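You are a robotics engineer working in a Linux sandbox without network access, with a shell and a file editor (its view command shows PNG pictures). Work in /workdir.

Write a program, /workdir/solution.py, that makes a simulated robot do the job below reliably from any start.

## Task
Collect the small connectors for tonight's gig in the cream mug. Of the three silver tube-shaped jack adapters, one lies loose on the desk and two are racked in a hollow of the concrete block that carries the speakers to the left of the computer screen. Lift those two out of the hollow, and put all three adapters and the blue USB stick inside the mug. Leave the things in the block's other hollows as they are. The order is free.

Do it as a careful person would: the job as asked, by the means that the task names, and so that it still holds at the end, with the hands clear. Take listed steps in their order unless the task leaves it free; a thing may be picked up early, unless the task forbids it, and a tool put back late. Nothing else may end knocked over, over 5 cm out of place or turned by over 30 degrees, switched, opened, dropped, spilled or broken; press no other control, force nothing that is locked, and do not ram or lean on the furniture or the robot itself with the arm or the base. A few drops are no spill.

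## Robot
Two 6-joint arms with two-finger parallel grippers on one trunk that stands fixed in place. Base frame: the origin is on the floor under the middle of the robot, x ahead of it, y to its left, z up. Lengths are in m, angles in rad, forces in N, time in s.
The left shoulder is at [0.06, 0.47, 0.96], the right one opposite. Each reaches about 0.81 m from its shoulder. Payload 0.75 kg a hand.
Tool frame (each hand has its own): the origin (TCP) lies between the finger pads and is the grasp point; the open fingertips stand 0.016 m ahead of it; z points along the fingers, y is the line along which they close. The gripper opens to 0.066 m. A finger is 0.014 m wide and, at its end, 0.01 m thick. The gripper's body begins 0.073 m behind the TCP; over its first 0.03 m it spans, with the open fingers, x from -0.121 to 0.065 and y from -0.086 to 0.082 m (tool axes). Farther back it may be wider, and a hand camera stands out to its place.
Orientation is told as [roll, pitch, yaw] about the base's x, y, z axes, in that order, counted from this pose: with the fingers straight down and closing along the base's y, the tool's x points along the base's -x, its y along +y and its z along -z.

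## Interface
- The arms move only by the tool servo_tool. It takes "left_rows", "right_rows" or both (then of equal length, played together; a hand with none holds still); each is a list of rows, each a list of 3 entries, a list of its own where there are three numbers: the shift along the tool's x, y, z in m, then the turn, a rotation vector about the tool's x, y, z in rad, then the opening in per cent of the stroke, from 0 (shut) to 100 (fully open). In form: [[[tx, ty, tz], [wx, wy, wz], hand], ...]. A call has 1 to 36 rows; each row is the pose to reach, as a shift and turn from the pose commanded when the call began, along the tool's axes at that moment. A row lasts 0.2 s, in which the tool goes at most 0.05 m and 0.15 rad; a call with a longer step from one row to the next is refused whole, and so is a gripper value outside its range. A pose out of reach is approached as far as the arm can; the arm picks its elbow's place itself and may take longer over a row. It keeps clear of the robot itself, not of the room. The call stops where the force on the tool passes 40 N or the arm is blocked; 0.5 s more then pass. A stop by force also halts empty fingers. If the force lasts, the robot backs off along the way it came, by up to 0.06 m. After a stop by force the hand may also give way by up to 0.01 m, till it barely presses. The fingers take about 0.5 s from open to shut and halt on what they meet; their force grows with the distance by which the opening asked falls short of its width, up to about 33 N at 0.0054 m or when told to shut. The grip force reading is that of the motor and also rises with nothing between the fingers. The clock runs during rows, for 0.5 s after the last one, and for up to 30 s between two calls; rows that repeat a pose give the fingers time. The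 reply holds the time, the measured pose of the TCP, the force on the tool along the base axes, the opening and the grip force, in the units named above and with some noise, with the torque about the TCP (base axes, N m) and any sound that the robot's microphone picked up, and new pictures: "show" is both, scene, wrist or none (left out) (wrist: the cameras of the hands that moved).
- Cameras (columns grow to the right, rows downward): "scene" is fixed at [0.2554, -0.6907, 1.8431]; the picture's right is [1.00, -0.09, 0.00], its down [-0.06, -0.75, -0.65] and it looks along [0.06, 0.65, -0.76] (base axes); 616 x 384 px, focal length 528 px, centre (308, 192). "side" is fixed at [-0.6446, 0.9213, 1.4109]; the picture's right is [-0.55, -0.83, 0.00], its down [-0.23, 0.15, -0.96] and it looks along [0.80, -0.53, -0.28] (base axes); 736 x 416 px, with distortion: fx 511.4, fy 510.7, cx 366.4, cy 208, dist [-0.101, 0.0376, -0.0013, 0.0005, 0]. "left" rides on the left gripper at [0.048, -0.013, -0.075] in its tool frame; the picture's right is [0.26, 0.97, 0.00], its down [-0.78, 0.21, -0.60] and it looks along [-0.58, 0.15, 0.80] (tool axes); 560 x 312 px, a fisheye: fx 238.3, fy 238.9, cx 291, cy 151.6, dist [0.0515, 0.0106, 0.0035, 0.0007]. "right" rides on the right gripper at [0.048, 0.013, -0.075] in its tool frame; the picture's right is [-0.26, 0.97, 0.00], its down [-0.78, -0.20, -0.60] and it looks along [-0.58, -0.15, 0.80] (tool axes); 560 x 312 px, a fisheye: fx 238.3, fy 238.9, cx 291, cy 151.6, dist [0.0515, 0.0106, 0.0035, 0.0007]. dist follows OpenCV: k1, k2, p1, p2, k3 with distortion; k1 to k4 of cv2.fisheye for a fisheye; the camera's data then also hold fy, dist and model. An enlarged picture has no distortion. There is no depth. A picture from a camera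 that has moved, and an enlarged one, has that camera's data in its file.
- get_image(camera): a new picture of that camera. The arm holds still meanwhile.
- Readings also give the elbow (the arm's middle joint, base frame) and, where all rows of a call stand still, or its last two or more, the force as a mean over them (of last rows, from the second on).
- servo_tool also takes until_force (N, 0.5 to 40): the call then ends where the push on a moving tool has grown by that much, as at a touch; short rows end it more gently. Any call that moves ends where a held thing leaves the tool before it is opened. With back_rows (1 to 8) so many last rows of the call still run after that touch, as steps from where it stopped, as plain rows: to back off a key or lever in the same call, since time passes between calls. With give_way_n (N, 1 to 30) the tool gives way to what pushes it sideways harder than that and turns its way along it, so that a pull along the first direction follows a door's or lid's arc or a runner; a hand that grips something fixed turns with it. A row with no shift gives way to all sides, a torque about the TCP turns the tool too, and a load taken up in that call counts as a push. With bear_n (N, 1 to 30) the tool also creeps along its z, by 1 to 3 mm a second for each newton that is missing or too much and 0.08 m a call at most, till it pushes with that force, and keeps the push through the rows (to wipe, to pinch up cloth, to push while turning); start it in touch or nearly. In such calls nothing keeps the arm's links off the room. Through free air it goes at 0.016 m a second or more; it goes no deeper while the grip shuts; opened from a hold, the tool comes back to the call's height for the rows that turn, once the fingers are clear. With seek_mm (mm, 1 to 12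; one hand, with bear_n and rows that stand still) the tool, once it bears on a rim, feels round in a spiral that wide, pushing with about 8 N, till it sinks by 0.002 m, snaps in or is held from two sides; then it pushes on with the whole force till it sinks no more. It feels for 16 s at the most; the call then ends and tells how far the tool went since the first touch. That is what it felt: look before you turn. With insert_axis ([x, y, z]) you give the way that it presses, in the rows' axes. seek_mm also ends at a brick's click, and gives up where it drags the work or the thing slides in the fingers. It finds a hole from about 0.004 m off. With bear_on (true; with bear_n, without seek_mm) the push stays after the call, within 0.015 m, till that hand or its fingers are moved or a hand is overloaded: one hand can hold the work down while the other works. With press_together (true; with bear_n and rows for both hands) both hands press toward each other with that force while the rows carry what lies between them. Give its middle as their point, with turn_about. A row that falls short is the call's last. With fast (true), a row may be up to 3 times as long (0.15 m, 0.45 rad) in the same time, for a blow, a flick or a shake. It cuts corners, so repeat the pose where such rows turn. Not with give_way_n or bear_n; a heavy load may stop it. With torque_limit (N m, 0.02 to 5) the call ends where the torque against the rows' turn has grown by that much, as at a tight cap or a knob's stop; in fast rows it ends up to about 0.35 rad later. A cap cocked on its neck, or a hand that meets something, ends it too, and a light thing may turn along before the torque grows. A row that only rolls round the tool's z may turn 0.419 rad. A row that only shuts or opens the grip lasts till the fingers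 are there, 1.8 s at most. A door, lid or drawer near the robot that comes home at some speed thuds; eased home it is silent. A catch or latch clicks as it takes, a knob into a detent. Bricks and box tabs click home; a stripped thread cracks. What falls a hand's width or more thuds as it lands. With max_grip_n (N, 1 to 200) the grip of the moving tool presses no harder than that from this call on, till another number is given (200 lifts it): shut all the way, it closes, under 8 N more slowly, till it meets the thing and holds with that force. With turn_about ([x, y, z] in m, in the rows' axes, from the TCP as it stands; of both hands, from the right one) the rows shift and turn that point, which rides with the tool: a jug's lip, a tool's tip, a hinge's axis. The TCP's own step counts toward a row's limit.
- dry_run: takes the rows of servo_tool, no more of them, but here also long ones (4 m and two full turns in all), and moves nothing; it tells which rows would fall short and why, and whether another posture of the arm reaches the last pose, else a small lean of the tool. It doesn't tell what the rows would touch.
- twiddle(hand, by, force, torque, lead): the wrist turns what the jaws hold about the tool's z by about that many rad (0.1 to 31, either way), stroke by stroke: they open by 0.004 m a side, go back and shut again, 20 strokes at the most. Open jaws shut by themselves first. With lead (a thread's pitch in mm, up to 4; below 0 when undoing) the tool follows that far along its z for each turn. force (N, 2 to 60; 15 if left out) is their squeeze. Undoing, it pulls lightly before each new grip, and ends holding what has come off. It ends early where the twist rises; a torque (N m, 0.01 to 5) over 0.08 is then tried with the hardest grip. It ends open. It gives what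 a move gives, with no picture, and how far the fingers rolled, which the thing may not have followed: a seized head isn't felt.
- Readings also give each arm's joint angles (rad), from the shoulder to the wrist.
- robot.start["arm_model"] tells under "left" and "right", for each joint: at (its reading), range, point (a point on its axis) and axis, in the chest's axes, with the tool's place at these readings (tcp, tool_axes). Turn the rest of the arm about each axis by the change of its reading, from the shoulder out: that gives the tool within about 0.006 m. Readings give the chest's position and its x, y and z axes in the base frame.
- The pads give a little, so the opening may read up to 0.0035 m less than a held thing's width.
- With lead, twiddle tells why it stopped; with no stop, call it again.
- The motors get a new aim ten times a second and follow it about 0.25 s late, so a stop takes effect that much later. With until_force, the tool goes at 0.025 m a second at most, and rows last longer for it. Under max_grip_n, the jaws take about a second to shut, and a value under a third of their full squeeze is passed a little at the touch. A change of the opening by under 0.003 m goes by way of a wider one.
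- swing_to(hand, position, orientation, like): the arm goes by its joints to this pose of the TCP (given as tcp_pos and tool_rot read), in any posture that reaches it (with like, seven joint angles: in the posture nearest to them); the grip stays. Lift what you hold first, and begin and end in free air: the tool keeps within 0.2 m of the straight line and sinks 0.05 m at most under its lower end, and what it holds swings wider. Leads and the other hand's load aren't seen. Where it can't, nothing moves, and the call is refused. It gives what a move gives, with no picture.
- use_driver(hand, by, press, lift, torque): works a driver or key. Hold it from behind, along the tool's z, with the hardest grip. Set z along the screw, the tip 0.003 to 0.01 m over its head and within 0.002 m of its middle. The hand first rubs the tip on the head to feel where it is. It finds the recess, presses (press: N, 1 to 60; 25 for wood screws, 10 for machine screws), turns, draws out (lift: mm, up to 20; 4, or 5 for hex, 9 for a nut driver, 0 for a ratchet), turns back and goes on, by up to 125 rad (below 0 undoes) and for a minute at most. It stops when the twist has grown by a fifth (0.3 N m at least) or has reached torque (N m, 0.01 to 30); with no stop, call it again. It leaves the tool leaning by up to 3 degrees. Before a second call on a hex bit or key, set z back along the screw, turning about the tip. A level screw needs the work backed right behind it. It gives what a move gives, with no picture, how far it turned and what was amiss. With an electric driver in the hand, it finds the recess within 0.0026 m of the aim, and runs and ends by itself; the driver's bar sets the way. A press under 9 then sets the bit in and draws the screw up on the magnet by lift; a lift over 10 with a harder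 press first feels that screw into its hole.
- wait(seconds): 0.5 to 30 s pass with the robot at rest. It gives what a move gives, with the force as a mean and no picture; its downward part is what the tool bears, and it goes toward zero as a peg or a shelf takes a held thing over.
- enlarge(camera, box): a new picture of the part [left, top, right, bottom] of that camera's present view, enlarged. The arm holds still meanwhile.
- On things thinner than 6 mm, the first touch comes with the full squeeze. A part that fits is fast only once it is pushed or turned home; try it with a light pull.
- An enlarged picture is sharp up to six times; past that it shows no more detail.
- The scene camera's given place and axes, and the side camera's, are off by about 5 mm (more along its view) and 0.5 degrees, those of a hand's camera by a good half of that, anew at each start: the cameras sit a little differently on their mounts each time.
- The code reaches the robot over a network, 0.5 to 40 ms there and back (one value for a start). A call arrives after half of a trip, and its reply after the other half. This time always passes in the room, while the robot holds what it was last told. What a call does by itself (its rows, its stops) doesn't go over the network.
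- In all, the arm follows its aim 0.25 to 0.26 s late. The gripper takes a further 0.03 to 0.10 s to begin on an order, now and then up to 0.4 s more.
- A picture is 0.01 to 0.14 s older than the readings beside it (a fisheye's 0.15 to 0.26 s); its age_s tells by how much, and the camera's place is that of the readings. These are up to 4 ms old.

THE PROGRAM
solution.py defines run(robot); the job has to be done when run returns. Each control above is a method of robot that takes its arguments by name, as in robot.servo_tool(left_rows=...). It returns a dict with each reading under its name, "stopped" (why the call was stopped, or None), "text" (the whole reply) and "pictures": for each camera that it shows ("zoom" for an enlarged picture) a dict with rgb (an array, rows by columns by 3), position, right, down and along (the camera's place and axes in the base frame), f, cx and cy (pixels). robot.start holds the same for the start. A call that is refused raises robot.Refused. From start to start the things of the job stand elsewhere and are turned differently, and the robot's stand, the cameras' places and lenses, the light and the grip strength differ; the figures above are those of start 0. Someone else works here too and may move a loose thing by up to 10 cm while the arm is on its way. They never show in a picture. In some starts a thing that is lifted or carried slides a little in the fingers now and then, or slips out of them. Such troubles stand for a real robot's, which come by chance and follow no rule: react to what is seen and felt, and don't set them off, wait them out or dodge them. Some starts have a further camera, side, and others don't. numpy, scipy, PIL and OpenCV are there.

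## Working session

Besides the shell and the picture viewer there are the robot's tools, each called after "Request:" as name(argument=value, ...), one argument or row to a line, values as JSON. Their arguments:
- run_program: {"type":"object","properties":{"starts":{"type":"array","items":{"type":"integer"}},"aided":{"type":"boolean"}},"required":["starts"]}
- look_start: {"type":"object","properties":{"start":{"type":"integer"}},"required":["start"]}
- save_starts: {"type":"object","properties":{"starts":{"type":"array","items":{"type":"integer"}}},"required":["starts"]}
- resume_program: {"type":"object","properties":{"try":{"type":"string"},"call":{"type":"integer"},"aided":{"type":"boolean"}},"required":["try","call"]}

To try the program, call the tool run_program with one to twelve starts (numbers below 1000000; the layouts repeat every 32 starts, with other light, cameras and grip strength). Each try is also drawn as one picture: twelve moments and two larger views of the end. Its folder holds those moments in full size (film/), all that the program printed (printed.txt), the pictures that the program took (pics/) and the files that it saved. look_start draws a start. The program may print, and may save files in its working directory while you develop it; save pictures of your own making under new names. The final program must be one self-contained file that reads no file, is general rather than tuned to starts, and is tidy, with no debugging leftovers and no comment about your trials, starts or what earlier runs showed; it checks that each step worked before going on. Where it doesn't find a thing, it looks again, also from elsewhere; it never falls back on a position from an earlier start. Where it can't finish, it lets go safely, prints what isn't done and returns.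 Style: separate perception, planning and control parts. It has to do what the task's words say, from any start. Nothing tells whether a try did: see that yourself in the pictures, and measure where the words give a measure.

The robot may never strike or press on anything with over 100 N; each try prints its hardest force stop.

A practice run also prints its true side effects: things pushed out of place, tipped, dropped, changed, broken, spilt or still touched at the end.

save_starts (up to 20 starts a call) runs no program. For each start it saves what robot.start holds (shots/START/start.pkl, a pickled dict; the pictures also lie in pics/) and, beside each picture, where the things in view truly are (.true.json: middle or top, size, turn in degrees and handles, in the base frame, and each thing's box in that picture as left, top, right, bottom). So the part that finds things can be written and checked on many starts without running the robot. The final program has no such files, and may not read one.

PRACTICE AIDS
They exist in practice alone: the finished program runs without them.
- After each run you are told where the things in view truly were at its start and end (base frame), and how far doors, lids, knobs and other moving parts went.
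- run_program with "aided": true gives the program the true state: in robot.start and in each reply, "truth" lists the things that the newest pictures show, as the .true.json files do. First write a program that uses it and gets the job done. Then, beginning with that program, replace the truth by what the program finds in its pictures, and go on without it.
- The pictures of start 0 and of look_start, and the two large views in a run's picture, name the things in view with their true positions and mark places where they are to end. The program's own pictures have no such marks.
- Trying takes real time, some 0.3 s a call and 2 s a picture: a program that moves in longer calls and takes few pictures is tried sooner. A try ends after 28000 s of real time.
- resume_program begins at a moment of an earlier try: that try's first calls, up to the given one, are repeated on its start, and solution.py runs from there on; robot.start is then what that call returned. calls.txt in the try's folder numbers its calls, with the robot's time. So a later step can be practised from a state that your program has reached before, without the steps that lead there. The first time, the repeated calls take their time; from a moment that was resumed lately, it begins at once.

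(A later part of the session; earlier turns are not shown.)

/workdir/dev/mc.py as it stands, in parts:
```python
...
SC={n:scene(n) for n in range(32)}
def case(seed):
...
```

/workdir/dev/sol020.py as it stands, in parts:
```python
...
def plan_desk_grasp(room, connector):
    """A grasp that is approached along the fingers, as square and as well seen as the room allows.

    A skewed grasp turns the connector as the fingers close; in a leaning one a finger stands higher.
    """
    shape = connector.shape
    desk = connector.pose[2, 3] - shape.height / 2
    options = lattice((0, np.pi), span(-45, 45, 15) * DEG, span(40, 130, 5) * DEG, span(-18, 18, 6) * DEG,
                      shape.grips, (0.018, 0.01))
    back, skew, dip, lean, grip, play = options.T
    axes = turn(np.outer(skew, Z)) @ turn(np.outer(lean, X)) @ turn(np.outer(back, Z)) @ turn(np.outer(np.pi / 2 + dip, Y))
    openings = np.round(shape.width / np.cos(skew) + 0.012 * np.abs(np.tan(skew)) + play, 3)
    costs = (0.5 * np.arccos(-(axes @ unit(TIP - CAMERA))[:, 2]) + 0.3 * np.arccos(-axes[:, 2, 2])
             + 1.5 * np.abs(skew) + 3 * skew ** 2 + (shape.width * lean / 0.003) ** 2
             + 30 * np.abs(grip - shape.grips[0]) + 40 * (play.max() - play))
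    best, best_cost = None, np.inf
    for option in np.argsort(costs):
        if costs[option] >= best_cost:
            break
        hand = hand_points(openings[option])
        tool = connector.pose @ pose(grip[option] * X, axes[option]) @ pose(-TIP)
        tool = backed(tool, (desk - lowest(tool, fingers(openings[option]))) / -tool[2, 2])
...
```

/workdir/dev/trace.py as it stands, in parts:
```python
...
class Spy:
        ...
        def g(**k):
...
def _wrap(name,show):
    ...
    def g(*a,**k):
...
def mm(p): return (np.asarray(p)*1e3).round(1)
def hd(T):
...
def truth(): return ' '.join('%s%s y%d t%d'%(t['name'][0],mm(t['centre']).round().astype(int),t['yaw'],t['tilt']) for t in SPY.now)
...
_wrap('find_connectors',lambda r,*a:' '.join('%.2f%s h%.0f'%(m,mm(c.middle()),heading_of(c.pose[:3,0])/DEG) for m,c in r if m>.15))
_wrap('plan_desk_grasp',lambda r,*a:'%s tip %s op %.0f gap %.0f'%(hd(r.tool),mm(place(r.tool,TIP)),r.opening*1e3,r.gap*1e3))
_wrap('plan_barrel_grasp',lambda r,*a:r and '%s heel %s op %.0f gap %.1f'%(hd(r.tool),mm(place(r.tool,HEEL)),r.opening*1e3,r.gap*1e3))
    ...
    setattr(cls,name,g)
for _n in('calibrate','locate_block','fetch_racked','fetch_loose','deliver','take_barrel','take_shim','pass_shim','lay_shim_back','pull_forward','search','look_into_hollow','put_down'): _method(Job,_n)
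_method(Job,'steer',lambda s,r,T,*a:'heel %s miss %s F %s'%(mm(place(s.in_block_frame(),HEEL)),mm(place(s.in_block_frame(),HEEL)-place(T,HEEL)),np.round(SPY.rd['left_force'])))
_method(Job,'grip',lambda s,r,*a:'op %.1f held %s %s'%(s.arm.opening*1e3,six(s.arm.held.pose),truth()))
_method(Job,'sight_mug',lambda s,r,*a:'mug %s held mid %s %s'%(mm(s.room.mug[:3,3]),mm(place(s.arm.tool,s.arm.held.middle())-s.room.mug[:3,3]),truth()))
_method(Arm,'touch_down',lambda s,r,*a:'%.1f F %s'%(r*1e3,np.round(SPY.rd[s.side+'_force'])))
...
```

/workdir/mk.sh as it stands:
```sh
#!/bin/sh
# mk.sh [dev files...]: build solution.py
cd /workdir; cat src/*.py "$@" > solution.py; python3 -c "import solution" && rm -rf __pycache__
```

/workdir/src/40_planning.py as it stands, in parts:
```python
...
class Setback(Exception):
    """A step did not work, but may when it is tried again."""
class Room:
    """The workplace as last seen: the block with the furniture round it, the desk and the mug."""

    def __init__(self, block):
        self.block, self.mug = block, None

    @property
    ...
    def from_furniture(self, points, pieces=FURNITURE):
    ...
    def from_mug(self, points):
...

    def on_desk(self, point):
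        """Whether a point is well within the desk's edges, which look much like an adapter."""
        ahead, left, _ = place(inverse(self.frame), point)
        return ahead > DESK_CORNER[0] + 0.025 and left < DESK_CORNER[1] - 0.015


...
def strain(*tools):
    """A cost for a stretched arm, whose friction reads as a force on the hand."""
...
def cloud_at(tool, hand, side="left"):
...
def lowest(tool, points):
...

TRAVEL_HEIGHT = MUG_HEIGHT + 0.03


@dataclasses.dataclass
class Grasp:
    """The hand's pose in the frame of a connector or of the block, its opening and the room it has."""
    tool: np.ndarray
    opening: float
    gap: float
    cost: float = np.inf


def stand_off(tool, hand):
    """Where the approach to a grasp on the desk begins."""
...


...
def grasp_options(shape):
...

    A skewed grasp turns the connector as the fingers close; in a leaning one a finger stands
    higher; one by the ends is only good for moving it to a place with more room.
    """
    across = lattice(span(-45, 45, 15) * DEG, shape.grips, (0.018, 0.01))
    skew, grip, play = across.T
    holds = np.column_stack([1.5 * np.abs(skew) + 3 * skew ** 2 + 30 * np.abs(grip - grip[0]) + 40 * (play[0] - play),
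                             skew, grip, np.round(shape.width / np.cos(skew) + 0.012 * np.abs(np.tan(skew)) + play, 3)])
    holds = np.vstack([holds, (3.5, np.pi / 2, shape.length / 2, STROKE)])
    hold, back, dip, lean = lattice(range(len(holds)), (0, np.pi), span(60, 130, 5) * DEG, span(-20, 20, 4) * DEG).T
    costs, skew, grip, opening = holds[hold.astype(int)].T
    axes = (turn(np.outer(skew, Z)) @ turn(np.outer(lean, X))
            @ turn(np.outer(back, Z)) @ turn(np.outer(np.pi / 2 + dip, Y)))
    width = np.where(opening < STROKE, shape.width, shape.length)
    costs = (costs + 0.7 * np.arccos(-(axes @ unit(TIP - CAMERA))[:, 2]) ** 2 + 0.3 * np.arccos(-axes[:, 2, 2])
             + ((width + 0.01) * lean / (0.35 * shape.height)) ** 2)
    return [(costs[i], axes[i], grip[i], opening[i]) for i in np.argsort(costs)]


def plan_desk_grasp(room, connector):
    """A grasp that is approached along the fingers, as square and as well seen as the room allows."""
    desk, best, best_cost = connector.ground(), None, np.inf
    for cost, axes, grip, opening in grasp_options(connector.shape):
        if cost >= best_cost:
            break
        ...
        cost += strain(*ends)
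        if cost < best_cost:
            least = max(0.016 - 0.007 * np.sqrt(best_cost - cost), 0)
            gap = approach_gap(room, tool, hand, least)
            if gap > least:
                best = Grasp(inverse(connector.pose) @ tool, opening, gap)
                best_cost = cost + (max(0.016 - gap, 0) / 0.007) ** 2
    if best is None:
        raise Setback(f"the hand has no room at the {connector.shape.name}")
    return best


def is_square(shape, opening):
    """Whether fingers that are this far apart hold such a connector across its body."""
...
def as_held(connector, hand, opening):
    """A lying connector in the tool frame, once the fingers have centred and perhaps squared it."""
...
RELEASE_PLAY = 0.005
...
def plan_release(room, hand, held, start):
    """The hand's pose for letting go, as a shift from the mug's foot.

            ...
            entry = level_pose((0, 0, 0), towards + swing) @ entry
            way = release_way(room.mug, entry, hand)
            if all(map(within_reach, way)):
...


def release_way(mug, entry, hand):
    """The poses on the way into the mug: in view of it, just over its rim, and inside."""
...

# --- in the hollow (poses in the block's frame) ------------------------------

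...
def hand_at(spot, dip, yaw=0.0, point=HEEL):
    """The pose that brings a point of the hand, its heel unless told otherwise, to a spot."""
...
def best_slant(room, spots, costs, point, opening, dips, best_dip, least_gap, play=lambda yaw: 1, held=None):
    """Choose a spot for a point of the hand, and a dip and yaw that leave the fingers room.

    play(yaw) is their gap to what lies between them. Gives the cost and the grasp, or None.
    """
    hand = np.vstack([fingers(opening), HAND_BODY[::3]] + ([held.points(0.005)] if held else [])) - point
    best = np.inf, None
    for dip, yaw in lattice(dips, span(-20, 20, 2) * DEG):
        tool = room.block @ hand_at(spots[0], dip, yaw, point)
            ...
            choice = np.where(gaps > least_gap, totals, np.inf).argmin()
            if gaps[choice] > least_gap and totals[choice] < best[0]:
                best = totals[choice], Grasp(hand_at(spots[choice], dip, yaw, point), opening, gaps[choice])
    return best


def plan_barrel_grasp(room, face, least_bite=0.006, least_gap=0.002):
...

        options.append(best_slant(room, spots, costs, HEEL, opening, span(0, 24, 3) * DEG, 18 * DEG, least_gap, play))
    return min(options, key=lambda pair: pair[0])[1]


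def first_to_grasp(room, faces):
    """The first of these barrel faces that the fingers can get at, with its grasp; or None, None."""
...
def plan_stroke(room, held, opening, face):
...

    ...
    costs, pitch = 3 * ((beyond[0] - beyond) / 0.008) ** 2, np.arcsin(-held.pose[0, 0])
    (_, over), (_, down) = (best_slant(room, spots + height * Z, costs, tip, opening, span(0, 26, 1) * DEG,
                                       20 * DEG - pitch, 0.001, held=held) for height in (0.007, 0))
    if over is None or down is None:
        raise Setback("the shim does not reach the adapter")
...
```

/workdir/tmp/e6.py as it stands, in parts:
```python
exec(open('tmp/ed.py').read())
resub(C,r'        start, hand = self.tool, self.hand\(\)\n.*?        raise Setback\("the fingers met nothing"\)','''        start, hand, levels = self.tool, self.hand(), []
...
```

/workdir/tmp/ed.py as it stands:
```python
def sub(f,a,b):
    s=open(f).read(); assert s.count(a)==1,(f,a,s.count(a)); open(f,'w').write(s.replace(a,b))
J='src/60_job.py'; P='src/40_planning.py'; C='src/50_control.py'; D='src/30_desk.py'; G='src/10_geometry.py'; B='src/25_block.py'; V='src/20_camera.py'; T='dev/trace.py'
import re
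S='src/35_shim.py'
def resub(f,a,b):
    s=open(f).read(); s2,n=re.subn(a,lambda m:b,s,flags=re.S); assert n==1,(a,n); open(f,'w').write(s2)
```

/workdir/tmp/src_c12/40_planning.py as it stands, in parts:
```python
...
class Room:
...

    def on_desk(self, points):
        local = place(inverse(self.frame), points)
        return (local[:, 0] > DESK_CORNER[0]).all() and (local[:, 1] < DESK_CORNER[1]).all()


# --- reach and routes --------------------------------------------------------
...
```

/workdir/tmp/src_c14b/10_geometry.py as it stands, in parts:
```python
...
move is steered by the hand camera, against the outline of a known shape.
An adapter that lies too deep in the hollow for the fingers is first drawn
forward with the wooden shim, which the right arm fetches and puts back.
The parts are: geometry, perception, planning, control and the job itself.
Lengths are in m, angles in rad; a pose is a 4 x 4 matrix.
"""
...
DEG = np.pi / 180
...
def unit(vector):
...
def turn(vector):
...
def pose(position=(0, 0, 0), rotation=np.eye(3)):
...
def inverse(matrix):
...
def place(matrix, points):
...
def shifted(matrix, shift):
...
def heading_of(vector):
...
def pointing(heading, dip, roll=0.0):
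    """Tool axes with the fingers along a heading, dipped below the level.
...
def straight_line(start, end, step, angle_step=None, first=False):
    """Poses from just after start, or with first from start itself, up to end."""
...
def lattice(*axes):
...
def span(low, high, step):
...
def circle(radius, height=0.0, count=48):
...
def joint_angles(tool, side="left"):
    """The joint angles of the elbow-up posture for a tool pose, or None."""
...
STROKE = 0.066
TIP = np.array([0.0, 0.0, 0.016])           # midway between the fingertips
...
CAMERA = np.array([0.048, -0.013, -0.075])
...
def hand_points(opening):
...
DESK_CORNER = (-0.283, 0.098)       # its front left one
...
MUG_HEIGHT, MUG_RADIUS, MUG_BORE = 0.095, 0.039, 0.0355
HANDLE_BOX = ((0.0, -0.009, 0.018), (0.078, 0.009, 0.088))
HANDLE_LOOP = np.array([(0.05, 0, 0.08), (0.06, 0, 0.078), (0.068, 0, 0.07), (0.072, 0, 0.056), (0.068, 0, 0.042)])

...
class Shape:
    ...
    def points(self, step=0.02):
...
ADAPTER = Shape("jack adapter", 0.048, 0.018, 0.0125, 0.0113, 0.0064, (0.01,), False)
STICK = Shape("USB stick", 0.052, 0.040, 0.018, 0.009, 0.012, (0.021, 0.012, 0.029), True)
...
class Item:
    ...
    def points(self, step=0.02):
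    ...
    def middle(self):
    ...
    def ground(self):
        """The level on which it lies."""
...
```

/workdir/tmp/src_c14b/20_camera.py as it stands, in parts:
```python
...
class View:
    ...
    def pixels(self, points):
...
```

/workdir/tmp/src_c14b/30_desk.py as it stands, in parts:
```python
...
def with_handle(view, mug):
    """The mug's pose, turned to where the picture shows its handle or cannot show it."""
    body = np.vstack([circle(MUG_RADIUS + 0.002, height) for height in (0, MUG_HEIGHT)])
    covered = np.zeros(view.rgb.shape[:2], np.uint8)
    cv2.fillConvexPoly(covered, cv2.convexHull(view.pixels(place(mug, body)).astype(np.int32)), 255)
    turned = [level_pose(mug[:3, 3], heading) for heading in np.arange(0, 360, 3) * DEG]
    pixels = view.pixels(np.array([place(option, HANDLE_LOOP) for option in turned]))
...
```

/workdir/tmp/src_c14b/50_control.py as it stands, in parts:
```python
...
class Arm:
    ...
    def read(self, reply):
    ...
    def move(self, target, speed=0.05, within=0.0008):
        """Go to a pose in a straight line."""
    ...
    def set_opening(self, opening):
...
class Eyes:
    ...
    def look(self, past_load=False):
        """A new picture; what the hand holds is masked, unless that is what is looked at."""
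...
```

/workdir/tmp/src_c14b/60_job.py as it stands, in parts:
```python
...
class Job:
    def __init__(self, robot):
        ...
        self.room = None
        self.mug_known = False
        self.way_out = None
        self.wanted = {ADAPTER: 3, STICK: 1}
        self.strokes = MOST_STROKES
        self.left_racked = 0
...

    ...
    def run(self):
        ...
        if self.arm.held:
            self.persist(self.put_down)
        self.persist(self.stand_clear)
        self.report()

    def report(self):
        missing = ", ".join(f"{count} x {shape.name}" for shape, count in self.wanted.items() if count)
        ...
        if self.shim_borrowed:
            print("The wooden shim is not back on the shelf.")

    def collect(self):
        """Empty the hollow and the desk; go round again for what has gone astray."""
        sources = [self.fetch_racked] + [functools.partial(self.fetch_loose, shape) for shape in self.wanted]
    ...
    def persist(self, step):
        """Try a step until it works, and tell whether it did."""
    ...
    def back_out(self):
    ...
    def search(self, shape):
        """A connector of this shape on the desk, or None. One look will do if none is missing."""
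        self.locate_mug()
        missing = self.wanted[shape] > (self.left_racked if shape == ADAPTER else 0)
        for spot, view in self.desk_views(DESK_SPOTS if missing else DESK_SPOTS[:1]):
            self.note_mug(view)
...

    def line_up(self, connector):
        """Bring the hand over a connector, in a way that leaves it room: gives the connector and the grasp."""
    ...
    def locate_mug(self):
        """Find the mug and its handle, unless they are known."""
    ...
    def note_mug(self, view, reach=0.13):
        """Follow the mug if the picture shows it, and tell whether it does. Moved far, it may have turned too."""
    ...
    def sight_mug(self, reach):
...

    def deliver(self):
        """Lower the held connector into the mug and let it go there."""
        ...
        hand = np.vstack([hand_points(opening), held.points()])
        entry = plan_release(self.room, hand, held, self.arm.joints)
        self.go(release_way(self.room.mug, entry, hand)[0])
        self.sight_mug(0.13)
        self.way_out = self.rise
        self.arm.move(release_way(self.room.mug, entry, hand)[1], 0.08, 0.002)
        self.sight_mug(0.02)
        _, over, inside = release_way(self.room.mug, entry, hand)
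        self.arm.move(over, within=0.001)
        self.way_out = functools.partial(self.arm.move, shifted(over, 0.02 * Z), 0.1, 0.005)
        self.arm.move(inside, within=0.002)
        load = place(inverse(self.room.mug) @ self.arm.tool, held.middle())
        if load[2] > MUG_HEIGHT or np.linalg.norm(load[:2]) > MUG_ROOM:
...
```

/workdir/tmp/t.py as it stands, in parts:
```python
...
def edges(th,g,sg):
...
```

```bash
cd /workdir; cp tmp/src_c14b/* src/; cat > tmp/e1.py <<'E'
exec(open('tmp/ed.py').read())
sub(G,'''An adapter that lies too deep in the hollow for the fingers is first drawn
forward with the wooden shim, which the right arm fetches and puts back.
''','''An adapter that lies too deep in the hollow for the fingers is first drawn
forward with the wooden shim, which the right arm fetches and puts back.
A mug that crowds a connector is slid aside, and back at the end.
''')
sub(G,'''HANDLE_LOOP = ''','''MUG_OUTLINE = np.vstack([circle(MUG_RADIUS, height) for height in (0, MUG_HEIGHT)])
HANDLE_LOOP = ''')
sub(D,'''    body = np.vstack([circle(MUG_RADIUS + 0.002, height) for height in (0, MUG_HEIGHT)])
    covered = np.zeros(view.rgb.shape[:2], np.uint8)
    cv2.fillConvexPoly(covered, cv2.convexHull(view.pixels(place(mug, body)).astype(np.int32)), 255)
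''','''    body, covered = place(mug, MUG_OUTLINE * [1.05, 1.05, 1]), np.zeros(view.rgb.shape[:2], np.uint8)
    cv2.fillConvexPoly(covered, cv2.convexHull(view.pixels(body).astype(np.int32)), 255)
''')
sub(P,'''    def __init__(self, block):
        self.block, self.mug = block, None
''','''    def __init__(self, block, mug=None):
        self.block, self.mug = block, mug

    def with_mug_shifted(self, shift):
        return Room(self.block, shifted(self.mug, shift))
''')
sub(P,'''    def on_desk(self, point):
        """Whether a point is well within the desk's edges, which look much like an adapter."""
        ahead, left, _ = place(inverse(self.frame), point)
        return ahead > DESK_CORNER[0] + 0.025 and left < DESK_CORNER[1] - 0.015
''','''    def on_desk(self, points):
        """Whether points are well within the desk's edges."""
        ahead, left, _ = place(inverse(self.frame), points).T
        return ahead.min() > DESK_CORNER[0] + 0.025 and left.max() < DESK_CORNER[1] - 0.015
''')
sub(P,'''TRAVEL_HEIGHT = MUG_HEIGHT + 0.03
''','''TRAVEL_HEIGHT = MUG_HEIGHT + 0.03
EASY_COST = 3.5     # a grasp that costs more is an awkward one
''')
sub(P,'''    A skewed grasp turns the connector as the fingers close; in a leaning one a finger stands
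    higher; one by the ends is only good for moving it to a place with more room.
    """
    across = lattice(span(-45, 45, 15) * DEG, shape.grips, (0.018, 0.01))
    skew, grip, play = across.T
    holds = np.column_stack([1.5 * np.abs(skew) + 3 * skew ** 2 + 30 * np.abs(grip - grip[0]) + 40 * (play[0] - play),
                             skew, grip, np.round(shape.width / np.cos(skew) + 0.012 * np.abs(np.tan(skew)) + play, 3)])
    holds = np.vstack([holds, (3.5, np.pi / 2, shape.length / 2, STROKE)])
    hold, back, dip, lean = lattice(range(len(holds)), (0, np.pi), span(60, 130, 5) * DEG, span(-20, 20, 4) * DEG).T
    costs, skew, grip, opening = holds[hold.astype(int)].T
    axes = (turn(np.outer(skew, Z)) @ turn(np.outer(lean, X))
            @ turn(np.outer(back, Z)) @ turn(np.outer(np.pi / 2 + dip, Y)))
    width = np.where(opening < STROKE, shape.width, shape.length)
    costs = (costs + 0.7 * np.arccos(-(axes @ unit(TIP - CAMERA))[:, 2]) ** 2 + 0.3 * np.arccos(-axes[:, 2, 2])
             + ((width + 0.01) * lean / (0.35 * shape.height)) ** 2)
''','''    A skewed grasp turns the connector as the fingers close; in a leaning one a finger stands higher.
    """
    skew, grip, play, back, dip, lean = lattice(span(-45, 45, 15) * DEG, shape.grips, (0.018, 0.01), (0, np.pi),
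                                                span(60, 130, 5) * DEG, span(-16, 16, 4) * DEG).T
    opening = shape.width / np.cos(skew) + 0.012 * np.abs(np.tan(skew)) + play
    axes = (turn(np.outer(skew, Z)) @ turn(np.outer(lean, X))
            @ turn(np.outer(back, Z)) @ turn(np.outer(np.pi / 2 + dip, Y)))
    costs = (1.5 * np.abs(skew) + 3 * skew ** 2 + 30 * np.abs(grip - grip[0]) + 40 * (play[0] - play)
             + 0.7 * np.arccos(-(axes @ unit(TIP - CAMERA))[:, 2]) ** 2 + 0.3 * np.arccos(-axes[:, 2, 2])
             + ((shape.width + 0.01) * lean / (0.35 * shape.height)) ** 2)
''')
sub(P,'''def plan_desk_grasp(room, connector):
    """A grasp that is approached along the fingers, as square and as well seen as the room allows."""
    desk, best, best_cost = connector.ground(), None, np.inf
''','''def plan_desk_grasp(room, connector, most=np.inf):
    """A grasp along the fingers, as square and as well seen as the room allows; None if all cost too much."""
    desk, best, best_cost = connector.ground(), None, most
''')
sub(P,'''    if best is None:
        raise Setback(f"the hand has no room at the {connector.shape.name}")
    return best


def is_square''','''    return best


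def is_square''')
sub(P,'''# --- in the hollow (poses''','''# --- sliding the mug ---------------------------------------------------------

PINCH_OPENING = 0.026


def plan_pinch(room, shift, start):
    """The hand's pose with its pads round the mug's wall, for sliding it by a shift; or None.

    The pose counts from the mug's foot.
    """
    hand, options = hand_points(PINCH_OPENING), []
    behind_pads = hand[hand[:, 2] < -0.017]
    for bearing, side, dip in lattice(span(45, 315, 15), (-90, 90), span(50, 130, 10)) * DEG:
        outward = heading_of(room.mug[:3, 0]) + bearing
        entry = hand_at(turn(outward * Z) @ X * (MUG_RADIUS + MUG_BORE) / 2, dip, outward + side, TIP / 3)
        entry = shifted(entry, (MUG_HEIGHT + 0.006 - lowest(entry, behind_pads)) * Z)
        way = [step for mug in (room.mug, shifted(room.mug, shift)) for step in way_into_mug(mug, entry, hand)]
        if all(map(within_reach, way)) and min(room.from_furniture(cloud_at(step, hand)).min() for step in way) > 0.02:
            travel = np.abs(joint_angles(way[0]) - start).sum()
            options.append((3 * np.cos(dip) ** 2 + 0.2 * travel + strain(*way), entry))
    return min(options, key=lambda option: option[0], default=(0, None))[1]


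def plan_mug_shift(room, connector, others, start):
    """The least shift of the mug, past the other connectors, that frees the best grasp; None if none is of use."""
    grasp = plan_desk_grasp(Room(room.block), connector)
    if grasp is None:
        return None
    tool, hand = connector.pose @ grasp.tool, hand_points(grasp.opening)
    needed = np.vstack([cloud_at(step, hand) for step in straight_line(tool, stand_off(tool, hand), 0.025, first=True)])
    lying = np.vstack([item.points(0.01) for item in (connector, *others)])
    body = np.vstack([MUG_OUTLINE, HANDLE_LOOP])

    def gaps(shift):
        moved = room.with_mug_shifted(shift)
        return np.array([moved.from_mug(lying).min(), moved.from_furniture(place(moved.mug, body)).min()])

    least = np.minimum(gaps(np.zeros(3)), (0.006, 0.02)) - 0.001
    for shift in sorted(lattice(*[span(-0.1, 0.1, 0.01)] * 2, [0]), key=np.linalg.norm):
        moved = room.with_mug_shifted(shift)
        if moved.from_mug(needed).min() > 0.02:
            if not shift.any():
                return None
            if (room.on_desk(place(moved.mug, MUG_OUTLINE))
                    and all((gaps(share * shift) > least).all() for share in span(0.1, 1, 0.1))
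                    and plan_pinch(room, shift, start) is not None):
                return shift
    return None


# --- in the hollow (poses''')
s=open(P).read().replace('release_way','way_into_mug'); open(P,'w').write(s)
sub(J,'''        self.mug_known = False
        self.way_out = None
''','''        self.mug_known = False
        self.mug_offset = np.zeros(3)       # how far the hand has slid it
        self.way_out = None
''')
sub(J,'''            self.persist(self.put_down)
        self.persist(self.stand_clear)
''','''            self.persist(self.put_down)
        if not self.mug_in_place():
            self.persist(lambda: self.slide_mug(-self.mug_offset))
        self.persist(self.stand_clear)
''')
sub(J,'''            print("The wooden shim is not back on the shelf.")
''','''            print("The wooden shim is not back on the shelf.")
        if not self.mug_in_place():
            print("The mug is not back in its place.")
''')
sub(J,'''    def line_up(self, connector):''','''    def make_room(self, connector):
        """A grasp for a connector. If the mug leaves only an awkward one, it is slid aside first."""
        self.locate_mug()
        grasp = plan_desk_grasp(self.room, connector, EASY_COST)
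        if grasp is None:
            others = [self.search(shape) for shape, count in self.wanted.items() if count and shape != connector.shape]
            shift = plan_mug_shift(self.room, connector, filter(None, others), self.arm.joints)
            if shift is not None:
                self.slide_mug(shift)
            grasp = plan_desk_grasp(self.room, connector)
        if grasp is None:
            raise Setback(f"the hand has no room at the {connector.shape.name}")
        return grasp

    def line_up(self, connector):''')
sub(J,'''            self.locate_mug()
            grasp, before = plan_desk_grasp(self.room, connector), connector.middle()
''','''            grasp, before = self.make_room(connector), connector.middle()
''')
sub(J,'''    def deliver(self):''','''    def enter_mug(self, entry, hand):
        """Steer the hand down to a pose that counts from the mug's foot."""
        self.go(way_into_mug(self.room.mug, entry, hand)[0])
        self.sight_mug(0.13)
        self.way_out = self.rise
        self.arm.move(way_into_mug(self.room.mug, entry, hand)[1], 0.08, 0.002)
        self.sight_mug(0.02)
        _, over, inside = way_into_mug(self.room.mug, entry, hand)
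        self.arm.move(over, within=0.001)
        self.way_out = self.leave_mug
        self.arm.move(inside, within=0.002)

    def leave_mug(self):
        above = self.room.mug[2, 3] + MUG_HEIGHT + 0.032 - lowest(self.arm.tool, self.arm.hand())
        self.arm.move(shifted(self.arm.tool, above * Z), 0.1, 0.005)

    def mug_in_place(self):
        return np.linalg.norm(self.mug_offset) < 0.015

    def slide_mug(self, shift):
        """Take the mug by its wall and slide it over the desk."""
        self.locate_mug()
        entry = plan_pinch(self.room, shift, self.arm.joints)
        if entry is None or self.arm.held:
            raise Setback("the hand cannot take the mug")
        self.arm.set_opening(PINCH_OPENING)
        self.enter_mug(entry, hand_points(PINCH_OPENING))
        self.arm.set_opening(0)
        start, mug, offset = self.arm.tool, self.room.mug, self.mug_offset
        try:
            self.arm.move(shifted(start, shift), within=0.003)
        finally:
            self.room.mug = shifted(mug, (self.arm.tool - start)[:3, 3])
            self.arm.set_opening(PINCH_OPENING)
            self.back_out()
            self.mug_known &= self.note_mug(self.eyes.look())
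            self.mug_offset = offset + (self.room.mug - mug)[:3, 3] * [1, 1, 0]
        if np.linalg.norm(self.mug_offset - offset - shift) > 0.015:
            raise Setback("the mug did not follow the hand")

    def deliver(self):''')
sub(J,'''        entry = plan_release(self.room, hand, held, self.arm.joints)
        self.go(release_way(self.room.mug, entry, hand)[0])
        self.sight_mug(0.13)
        self.way_out = self.rise
        self.arm.move(release_way(self.room.mug, entry, hand)[1], 0.08, 0.002)
        self.sight_mug(0.02)
        _, over, inside = release_way(self.room.mug, entry, hand)
        self.arm.move(over, within=0.001)
        self.way_out = functools.partial(self.arm.move, shifted(over, 0.02 * Z), 0.1, 0.005)
        self.arm.move(inside, within=0.002)
''','''        self.enter_mug(plan_release(self.room, hand, held, self.arm.joints), hand)
''')
sub(T,'''_wrap('plan_desk_grasp',lambda r,*a:'%s''','''_wrap('plan_mug_shift',lambda r,*a:r is not None and mm(r))
_wrap('plan_desk_grasp',lambda r,*a:r and '%s''')
sub(T,"'look_into_hollow','put_down')","'look_into_hollow','put_down','slide_mug')")
sub(T,'''mm(place(s.arm.tool,s.arm.held.middle())-s.room.mug[:3,3]),truth()))''','''mm(place(s.arm.tool,s.arm.held.middle() if s.arm.held else TIP)-s.room.mug[:3,3]),truth()))''')
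E
python3 tmp/e1.py; awk 'length>120{print FILENAME": "FNR": "$0}' src/*.py
cat > tmp/m3.py <<'E'
exec(open('/workdir/dev/mc.py').read().split("if __name__")[0])
J0=joint_angles(pose((0.35, 0.2, 1.0), pointing(-45*DEG, 80 * DEG)))
def desc(R,k,g):
    if g is None: return 'NONE'
    T=k.pose@g.tool; y=g.tool[:3,1]
    s='%s sk%.0f gap%.0f'%(hd(T),np.arctan2(abs(y[0]),abs(y[1]))/DEG,g.gap*1e3)
    held=as_held(k,T,.012); hand=np.vstack([hand_points(k.shape.width+RELEASE_PLAY),held.points()])
    try: plan_release(R,hand,held,joint_angles(T))
    except Setback: s+=' NOREL'
    return s
def go(R,K):
    out=[]; off=np.zeros(3)
    for i,k in enumerate(K):
        t=time.process_time()
        if plan_desk_grasp(R,k,EASY_COST): continue
        sh=plan_mug_shift(R,k,K[i+1:],J0); s='ju'[i]+' noshift'
        if sh is not None:
            s='%s %s %s'%('ju'[i],(sh[:2]*1e3).round(),hd(plan_pinch(R,sh,J0))); R=R.with_mug_shifted(sh); off+=sh
        out.append(s+' -> '+desc(R,k,plan_desk_grasp(R,k))+' %.0fs'%(time.process_time()-t))
    if np.linalg.norm(off)>.015 and plan_pinch(R,-off,J0) is None: out.append('NOBACK')
    return ' | '.join(out)
def nominal(n):
    c,R=SC[n]; s=go(R,[Item(ADAPTER,pose(c+[.424-.024,.13,.8057])),Item(STICK,pose(c+[.496-.026,.07,.8045]))]); return s and 'L%d '%n+s
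def rnd(seed):
    n,w,d,R,K=case(seed); s=go(R,K); return s and '%d L%d %s%s '%(seed,n,'jum'[w],(d[:2]*1e3).round())+s
if __name__=='__main__':
  with mp.Pool(2) as p:
    for s in p.imap(nominal,range(32)):
        if s: print(s,flush=True)
    for s in p.imap(rnd,range(int(sys.argv[1]))):
        if s: print(s,flush=True)
E
time timeout 570 python3 tmp/m3.py 200
```

```text
L1 u noshift -> h-30 d65 l-4 sk30 gap1 12s
L4 u [-10. -80.] h-44 d60 l0 -> h180 d115 l0 sk0 gap22 7s
L17 u [  20. -100.] h-57 d60 l0 -> h180 d115 l0 sk0 gap23 7s
9 L13 m[-18.  78.] u [-40. -90.] h-33 d70 l0 -> h180 d115 l0 sk0 gap21 7s
11 L4 j[-80.   0.] u [-10. -80.] h-44 d60 l0 -> h180 d115 l0 sk0 gap22 6s
16 L17 u[-50.  23.] u [  20. -100.] h-57 d60 l0 -> h180 d105 l0 sk0 gap26 11s
18 L28 u[-13. -63.] u [-10. -70.] h-75 d50 l0 -> h180 d130 l4 sk0 gap22 4s
31 L2 u[-23. -47.] u noshift -> h165 d95 l8 sk15 gap5 20s
45 L29 u[-87. -16.] u [ 10. -90.] h-76 d60 l0 -> h180 d105 l0 sk0 gap23 10s
49 L1 u[-58. -38.] u [ 90. 100.] h-55 d70 l0 -> h180 d125 l0 sk0 gap20 9s
51 L10 j[ 14. -59.] j [   0. -100.] h-47 d60 l0 -> h180 d105 l0 sk0 gap23 7s
56 L11 m[98. 10.] u [-30. -70.] h-75 d60 l0 -> h180 d105 l0 sk0 gap22 9s
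57 L15 u[-10. -64.] u noshift -> h-45 d65 l-4 sk45 gap13 9s
61 L13 u[ 11. -83.] u [ -50. -100.] h-48 d50 l0 -> h165 d130 l4 sk15 gap22 4s
62 L14 u[ -1. -89.] u [   0. -100.] h-41 d50 l0 -> h165 d130 l4 sk15 gap21 4s
64 L1 j[ 34. -42.] j noshift -> h180 d95 l16 sk0 gap10 9s | u noshift -> h-30 d65 l-4 sk30 gap1 11s
70 L20 u[-11. -65.] u [-40. -90.] h-37 d50 l0 -> h180 d130 l4 sk0 gap21 4s
72 L30 m[62.  3.] u [-50. -20.] h-53 d70 l0 -> h180 d105 l0 sk0 gap20 10s
74 L11 j[ -1. -98.] j [   0. -100.] h-75 d60 l0 -> h180 d105 l0 sk0 gap24 6s
80 L29 m[51.  6.] u [ 20. -80.] h-61 d50 l0 -> h180 d115 l0 sk0 gap21 5s
89 L27 u[ 11. -86.] u [-40. -90.] h-43 d60 l0 -> h180 d125 l0 sk0 gap23 4s
90 L10 u[-19. -53.] u noshift -> h165 d100 l16 sk15 gap3 11s
94 L1 j[ 21. -84.] j noshift -> NONE 6s | u noshift -> h-30 d65 l-4 sk30 gap1 9s
99 L30 u[-69. -30.] u [   0. -100.] h-53 d60 l0 -> h180 d105 l0 sk0 gap25 8s
103 L17 j[ 9. 58.] u [  20. -100.] h-57 d60 l0 -> h180 d115 l0 sk0 gap23 8s
106 L17 m[54. 14.] j [  0. -80.] h-27 d70 l0 -> h180 d105 l0 sk0 gap23 9s
109 L17 u[ 48. -73.] u [20. 90.] h-57 d80 l0 -> h165 d130 l4 sk15 gap28 11s
117 L26 u[-65.  -5.] u [  0. -90.] h-51 d60 l0 -> h180 d105 l0 sk0 gap27 11s
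120 L10 m[59. 22.] u [-60. -90.] h-32 d70 l0 -> h180 d115 l0 sk0 gap23 8s
122 L27 m[31. 61.] u [-30. -70.] h-28 d70 l0 -> h180 d105 l0 sk0 gap25 8s
131 L14 u[-62. -45.] u [  0. -90.] h-41 d50 l0 -> h180 d115 l0 sk0 gap23 7s
134 L11 u[-54. -41.] u [   0. -100.] h-75 d60 l0 -> h180 d105 l0 sk0 gap25 10s
138 L20 u[ 17. -76.] u [-40. -70.] h-37 d50 l0 -> h165 d130 l4 sk15 gap21 5s
139 L14 u[-50. -27.] u [  0. -70.] h-56 d50 l0 -> h180 d110 l0 sk0 gap23 8s
150 L10 u[-34. -80.] u [ 80. 100.] h-62 d80 l0 -> h180 d130 l4 sk0 gap20 9s
157 L1 j[-46.  83.] u noshift -> h-30 d65 l-4 sk30 gap1 11s
160 L1 u[-57. -36.] u noshift -> NONE 14s
162 L17 j[ 9. 82.] u [  20. -100.] h-57 d60 l0 -> h180 d115 l0 sk0 gap23 8s
164 L17 j[-42.  54.] u [  20. -100.] h-57 d60 l0 -> h180 d115 l0 sk0 gap23 7s
166 L29 m[41. 75.] j [  0. -90.] h-76 d70 l0 -> h180 d105 l0 sk0 gap24 9s
169 L28 u[  6. -73.] u [  0. -60.] h-75 d50 l0 -> h165 d130 l4 sk15 gap21 3s
175 L23 u[-53.  -9.] u [-10. -50.] h-52 d50 l0 -> h180 d110 l0 sk0 gap21 7s
176 L7 m[58. 77.] u [-30. -90.] h-49 d50 l0 -> h180 d115 l0 sk0 gap20 6s
178 L17 m[48. 14.] j [  0. -80.] h-42 d70 l0 -> h180 d105 l0 sk0 gap23 8s
180 L7 u[-38. -68.] u noshift -> h180 d105 l8 sk0 gap10 12s
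181 L20 u[ 58. -51.] u [-20. -40.] h-22 d60 l0 -> h165 d130 l4 sk15 gap21 5s
186 L0 u[-62. -70.] u [   0. -100.] h-49 d50 l0 -> h180 d110 l0 sk0 gap28 7s
196 L17 j[-37.  40.] u [  20. -100.] h-57 d60 l0 -> h180 d115 l0 sk0 gap23 8s
real	5m39.491s
user	11m1.094s
sys	0m1.916s
```

```bash
cd /workdir; cat > tmp/e1.py <<'E'
exec(open('tmp/ed.py').read())
s=open(P).read(); a=s.index('def plan_mug_shift'); b=s.index('# --- in the hollow (poses')
s=s[:a]+'''def plan_mug_shift(room, connector, others, start):
    """The least shift of the mug, past the other connectors, that frees a good grasp; None if none is of use."""
    lying, body = np.vstack([item.points(0.01) for item in (connector, *others)]), np.vstack([MUG_OUTLINE, HANDLE_LOOP])

    def gaps(shift):
        moved = room.with_mug_shifted(shift)
        return np.array([moved.from_mug(lying).min(), moved.from_furniture(place(moved.mug, body)).min()])

    least = np.minimum(gaps(np.zeros(3)), (0.006, 0.02)) - 0.001
    shifts = [shift for shift in sorted(lattice(*[span(-0.1, 0.1, 0.02)] * 2, [0]), key=np.linalg.norm)
              if room.on_desk(place(room.mug, MUG_OUTLINE) + shift)
              and all((gaps(share * shift) > least).all() for share in span(0.1, 1, 0.1))]
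    ideal = plan_desk_grasp(Room(room.block), connector)
    for dearer, shift in itertools.product((1, 2.5), shifts) if ideal else ():
        if plan_desk_grasp(room.with_mug_shifted(shift), connector, ideal.cost + dearer):
            if not shift.any():
                return None
            if plan_pinch(room, shift, start) is not None:
                return shift
    return None


'''+s[b:]
open(P,'w').write(s)
sub(P,'''    """The hand's pose in the frame of a connector or of the block, its opening and the room it has."""
    tool: np.ndarray
    opening: float
    gap: float
''','''    """The hand's pose in the frame of a connector or of the block, its opening, the room it has and its cost."""
    tool: np.ndarray
    opening: float
    gap: float
    cost: float
''')
sub(P,'''                best = Grasp(inverse(connector.pose) @ tool, opening, gap)
                best_cost = cost + (max(0.016 - gap, 0) / 0.007) ** 2
''','''                most = cost + (max(0.016 - gap, 0) / 0.007) ** 2
                best = Grasp(inverse(connector.pose) @ tool, opening, gap, most)
''')
sub(P,"desk, best, best_cost = connector.ground(), None, most","desk, best = connector.ground(), None")
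sub(P,"if cost >= best_cost:","if cost >= most:")
sub(P,"if cost < best_cost:","if cost < most:")
sub(P,"np.sqrt(best_cost - cost)","np.sqrt(most - cost)")
# best_slant gives a Grasp with its cost
sub(P,"play(yaw) is their gap to what lies between them. Gives the cost and the grasp, or None.","play(yaw) is their gap to what lies between them. Gives the grasp, or None.")
sub(P,"    best = np.inf, None\n    for dip, yaw in lattice(dips","    grasps = []\n    for dip, yaw in lattice(dips")
sub(P,'''            if gaps[choice] > least_gap and totals[choice] < best[0]:
                best = totals[choice], Grasp(hand_at(spots[choice], dip, yaw, point), opening, gaps[choice])
    return best
''','''            if gaps[choice] > least_gap:
                grasps.append(Grasp(hand_at(spots[choice], dip, yaw, point), opening, gaps[choice], totals[choice]))
    return cheapest(grasps)
''')
sub(P,'''def stand_off(tool, hand):''','''def cheapest(grasps):
    return min(filter(None, grasps), key=lambda grasp: grasp.cost, default=None)


def stand_off(tool, hand):''')
sub(P,'''    return min(options, key=lambda pair: pair[0])[1]


def first_to_grasp''','''    return cheapest(options)


def first_to_grasp''')
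sub(P,'''    (_, over), (_, down) = (best_slant(room, spots + height * Z, costs, tip, opening, span(0, 26, 1) * DEG,
                                       20 * DEG - pitch, 0.001, held=held) for height in (0.007, 0))
''','''    over, down = (best_slant(room, spots + height * Z, costs, tip, opening, span(0, 26, 1) * DEG,
                             20 * DEG - pitch, 0.001, held=held) for height in (0.007, 0))
''')
E
python3 tmp/e1.py; awk 'length>120{print FILENAME": "FNR": "$0}' src/*.py; time timeout 575 python3 tmp/m3.py 200
```

```text
L1 u [  0. -60.] h-25 d70 l0 -> h180 d120 l4 sk0 gap13 20s
L4 u [  0. -60.] h-44 d60 l0 -> h180 d110 l4 sk0 gap12 22s
L17 u [ 20. -80.] h-42 d70 l0 -> h165 d115 l0 sk15 gap14 23s
9 L13 m[-18.  78.] u [-20. -60.] h-48 d70 l0 -> h180 d110 l4 sk0 gap14 25s
11 L4 j[-80.   0.] u [  0. -60.] h-44 d60 l0 -> h180 d110 l4 sk0 gap12 20s
16 L17 u[-50.  23.] u [ 20. -60.] h-57 d70 l0 -> h180 d95 l4 sk0 gap13 23s
18 L28 u[-13. -63.] u [  0. -40.] h-60 d50 l0 -> h165 d125 l4 sk15 gap16 13s
31 L2 u[-23. -47.] u [100. 100.] h-51 d80 l0 -> h-165 d125 l0 sk15 gap14 43s
45 L29 u[-87. -16.] u [ 40. -40.] h-61 d60 l0 -> h165 d125 l0 sk15 gap15 19s
49 L1 u[-58. -38.] u [ 80. 100.] h-70 d80 l0 -> h180 d125 l0 sk0 gap15 19s
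51 L10 j[ 14. -59.] j [ 40. -60.] h-47 d60 l0 -> h165 d125 l4 sk15 gap15 19s
56 L11 m[98. 10.] u [ 20. -20.] h-60 d60 l0 -> h165 d125 l0 sk15 gap13 14s
57 L15 u[-10. -64.] u [  40. -100.] h-44 d60 l0 -> h150 d120 l4 sk30 gap10 71s
61 L13 u[ 11. -83.] u [-40. -80.] h-48 d50 l0 -> h150 d130 l4 sk30 gap19 29s
62 L14 u[ -1. -89.] u [  0. -80.] h-56 d50 l0 -> h150 d125 l0 sk30 gap17 21s
64 L1 j[ 34. -42.] j [  0. -80.] h-40 d60 l0 -> h180 d105 l4 sk0 gap16 15s
70 L20 u[-11. -65.] u [-40. -60.] h-22 d60 l0 -> h165 d125 l4 sk15 gap13 15s
72 L30 m[62.  3.] u [-40.   0.] h-53 d70 l0 -> h180 d100 l4 sk0 gap16 16s
74 L11 j[ -1. -98.] j [ 40. -40.] h-75 d70 l0 -> h165 d130 l4 sk15 gap16 14s
80 L29 m[51.  6.] u [  0. -60.] h-61 d60 l0 -> h165 d120 l0 sk15 gap15 22s
89 L27 u[ 11. -86.] u [-40. -40.] h-28 d70 l0 -> h165 d120 l4 sk15 gap13 18s
90 L10 u[-19. -53.] u [100. 100.] h-62 d80 l0 -> h180 d130 l-4 sk0 gap20 29s
94 L1 j[ 21. -84.] j [  60. -100.] h-40 d50 l0 -> h165 d130 l-4 sk15 gap16 16s
99 L30 u[-69. -30.] u [ 40. -60.] h-53 d60 l0 -> h165 d125 l0 sk15 gap18 23s
103 L17 j[ 9. 58.] u [ 20. -80.] h-42 d70 l0 -> h165 d115 l0 sk15 gap14 26s
106 L17 m[54. 14.] j [ 20. -20.] h-42 d70 l0 -> h165 d125 l0 sk15 gap14 17s | u [-40. -80.] h-27 d70 l0 -> h180 d115 l4 sk0 gap15 37s
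109 L17 u[ 48. -73.] u [20. 80.] h-57 d80 l0 -> h165 d130 l4 sk15 gap18 39s
117 L26 u[-65.  -5.] u [ 20. -40.] h-36 d70 l0 -> h165 d125 l0 sk15 gap13 26s
120 L10 m[59. 22.] u [-40. -60.] h-47 d70 l0 -> h180 d110 l4 sk0 gap17 26s
122 L27 m[31. 61.] u [  0. -60.] h-43 d60 l0 -> h180 d100 l4 sk0 gap15 28s
131 L14 u[-62. -45.] u [ 40. -60.] h-41 d50 l0 -> h165 d125 l0 sk15 gap17 16s
134 L11 u[-54. -41.] u [  0. -80.] h-60 d60 l0 -> h180 d100 l4 sk0 gap17 22s
138 L20 u[ 17. -76.] u [-40. -60.] h-22 d60 l0 -> h165 d130 l4 sk15 gap12 25s
139 L14 u[-50. -27.] u [  0. -60.] h-56 d50 l0 -> h180 d110 l0 sk0 gap14 16s
150 L10 u[-34. -80.] u [ 40. 100.] h-62 d80 l0 -> h180 d130 l-4 sk0 gap22 26s
157 L1 j[-46.  83.] u [  0. -60.] h-25 d70 l0 -> h180 d120 l4 sk0 gap13 15s
160 L1 u[-57. -36.] u [ 80. 100.] h-70 d80 l0 -> h180 d125 l0 sk0 gap13 14s
real	9m35.017s
user	0m1.093s
sys	0m0.242s
```

```bash
cd /workdir; ./mk.sh dev/trace.py
```

```text
(no output)
```

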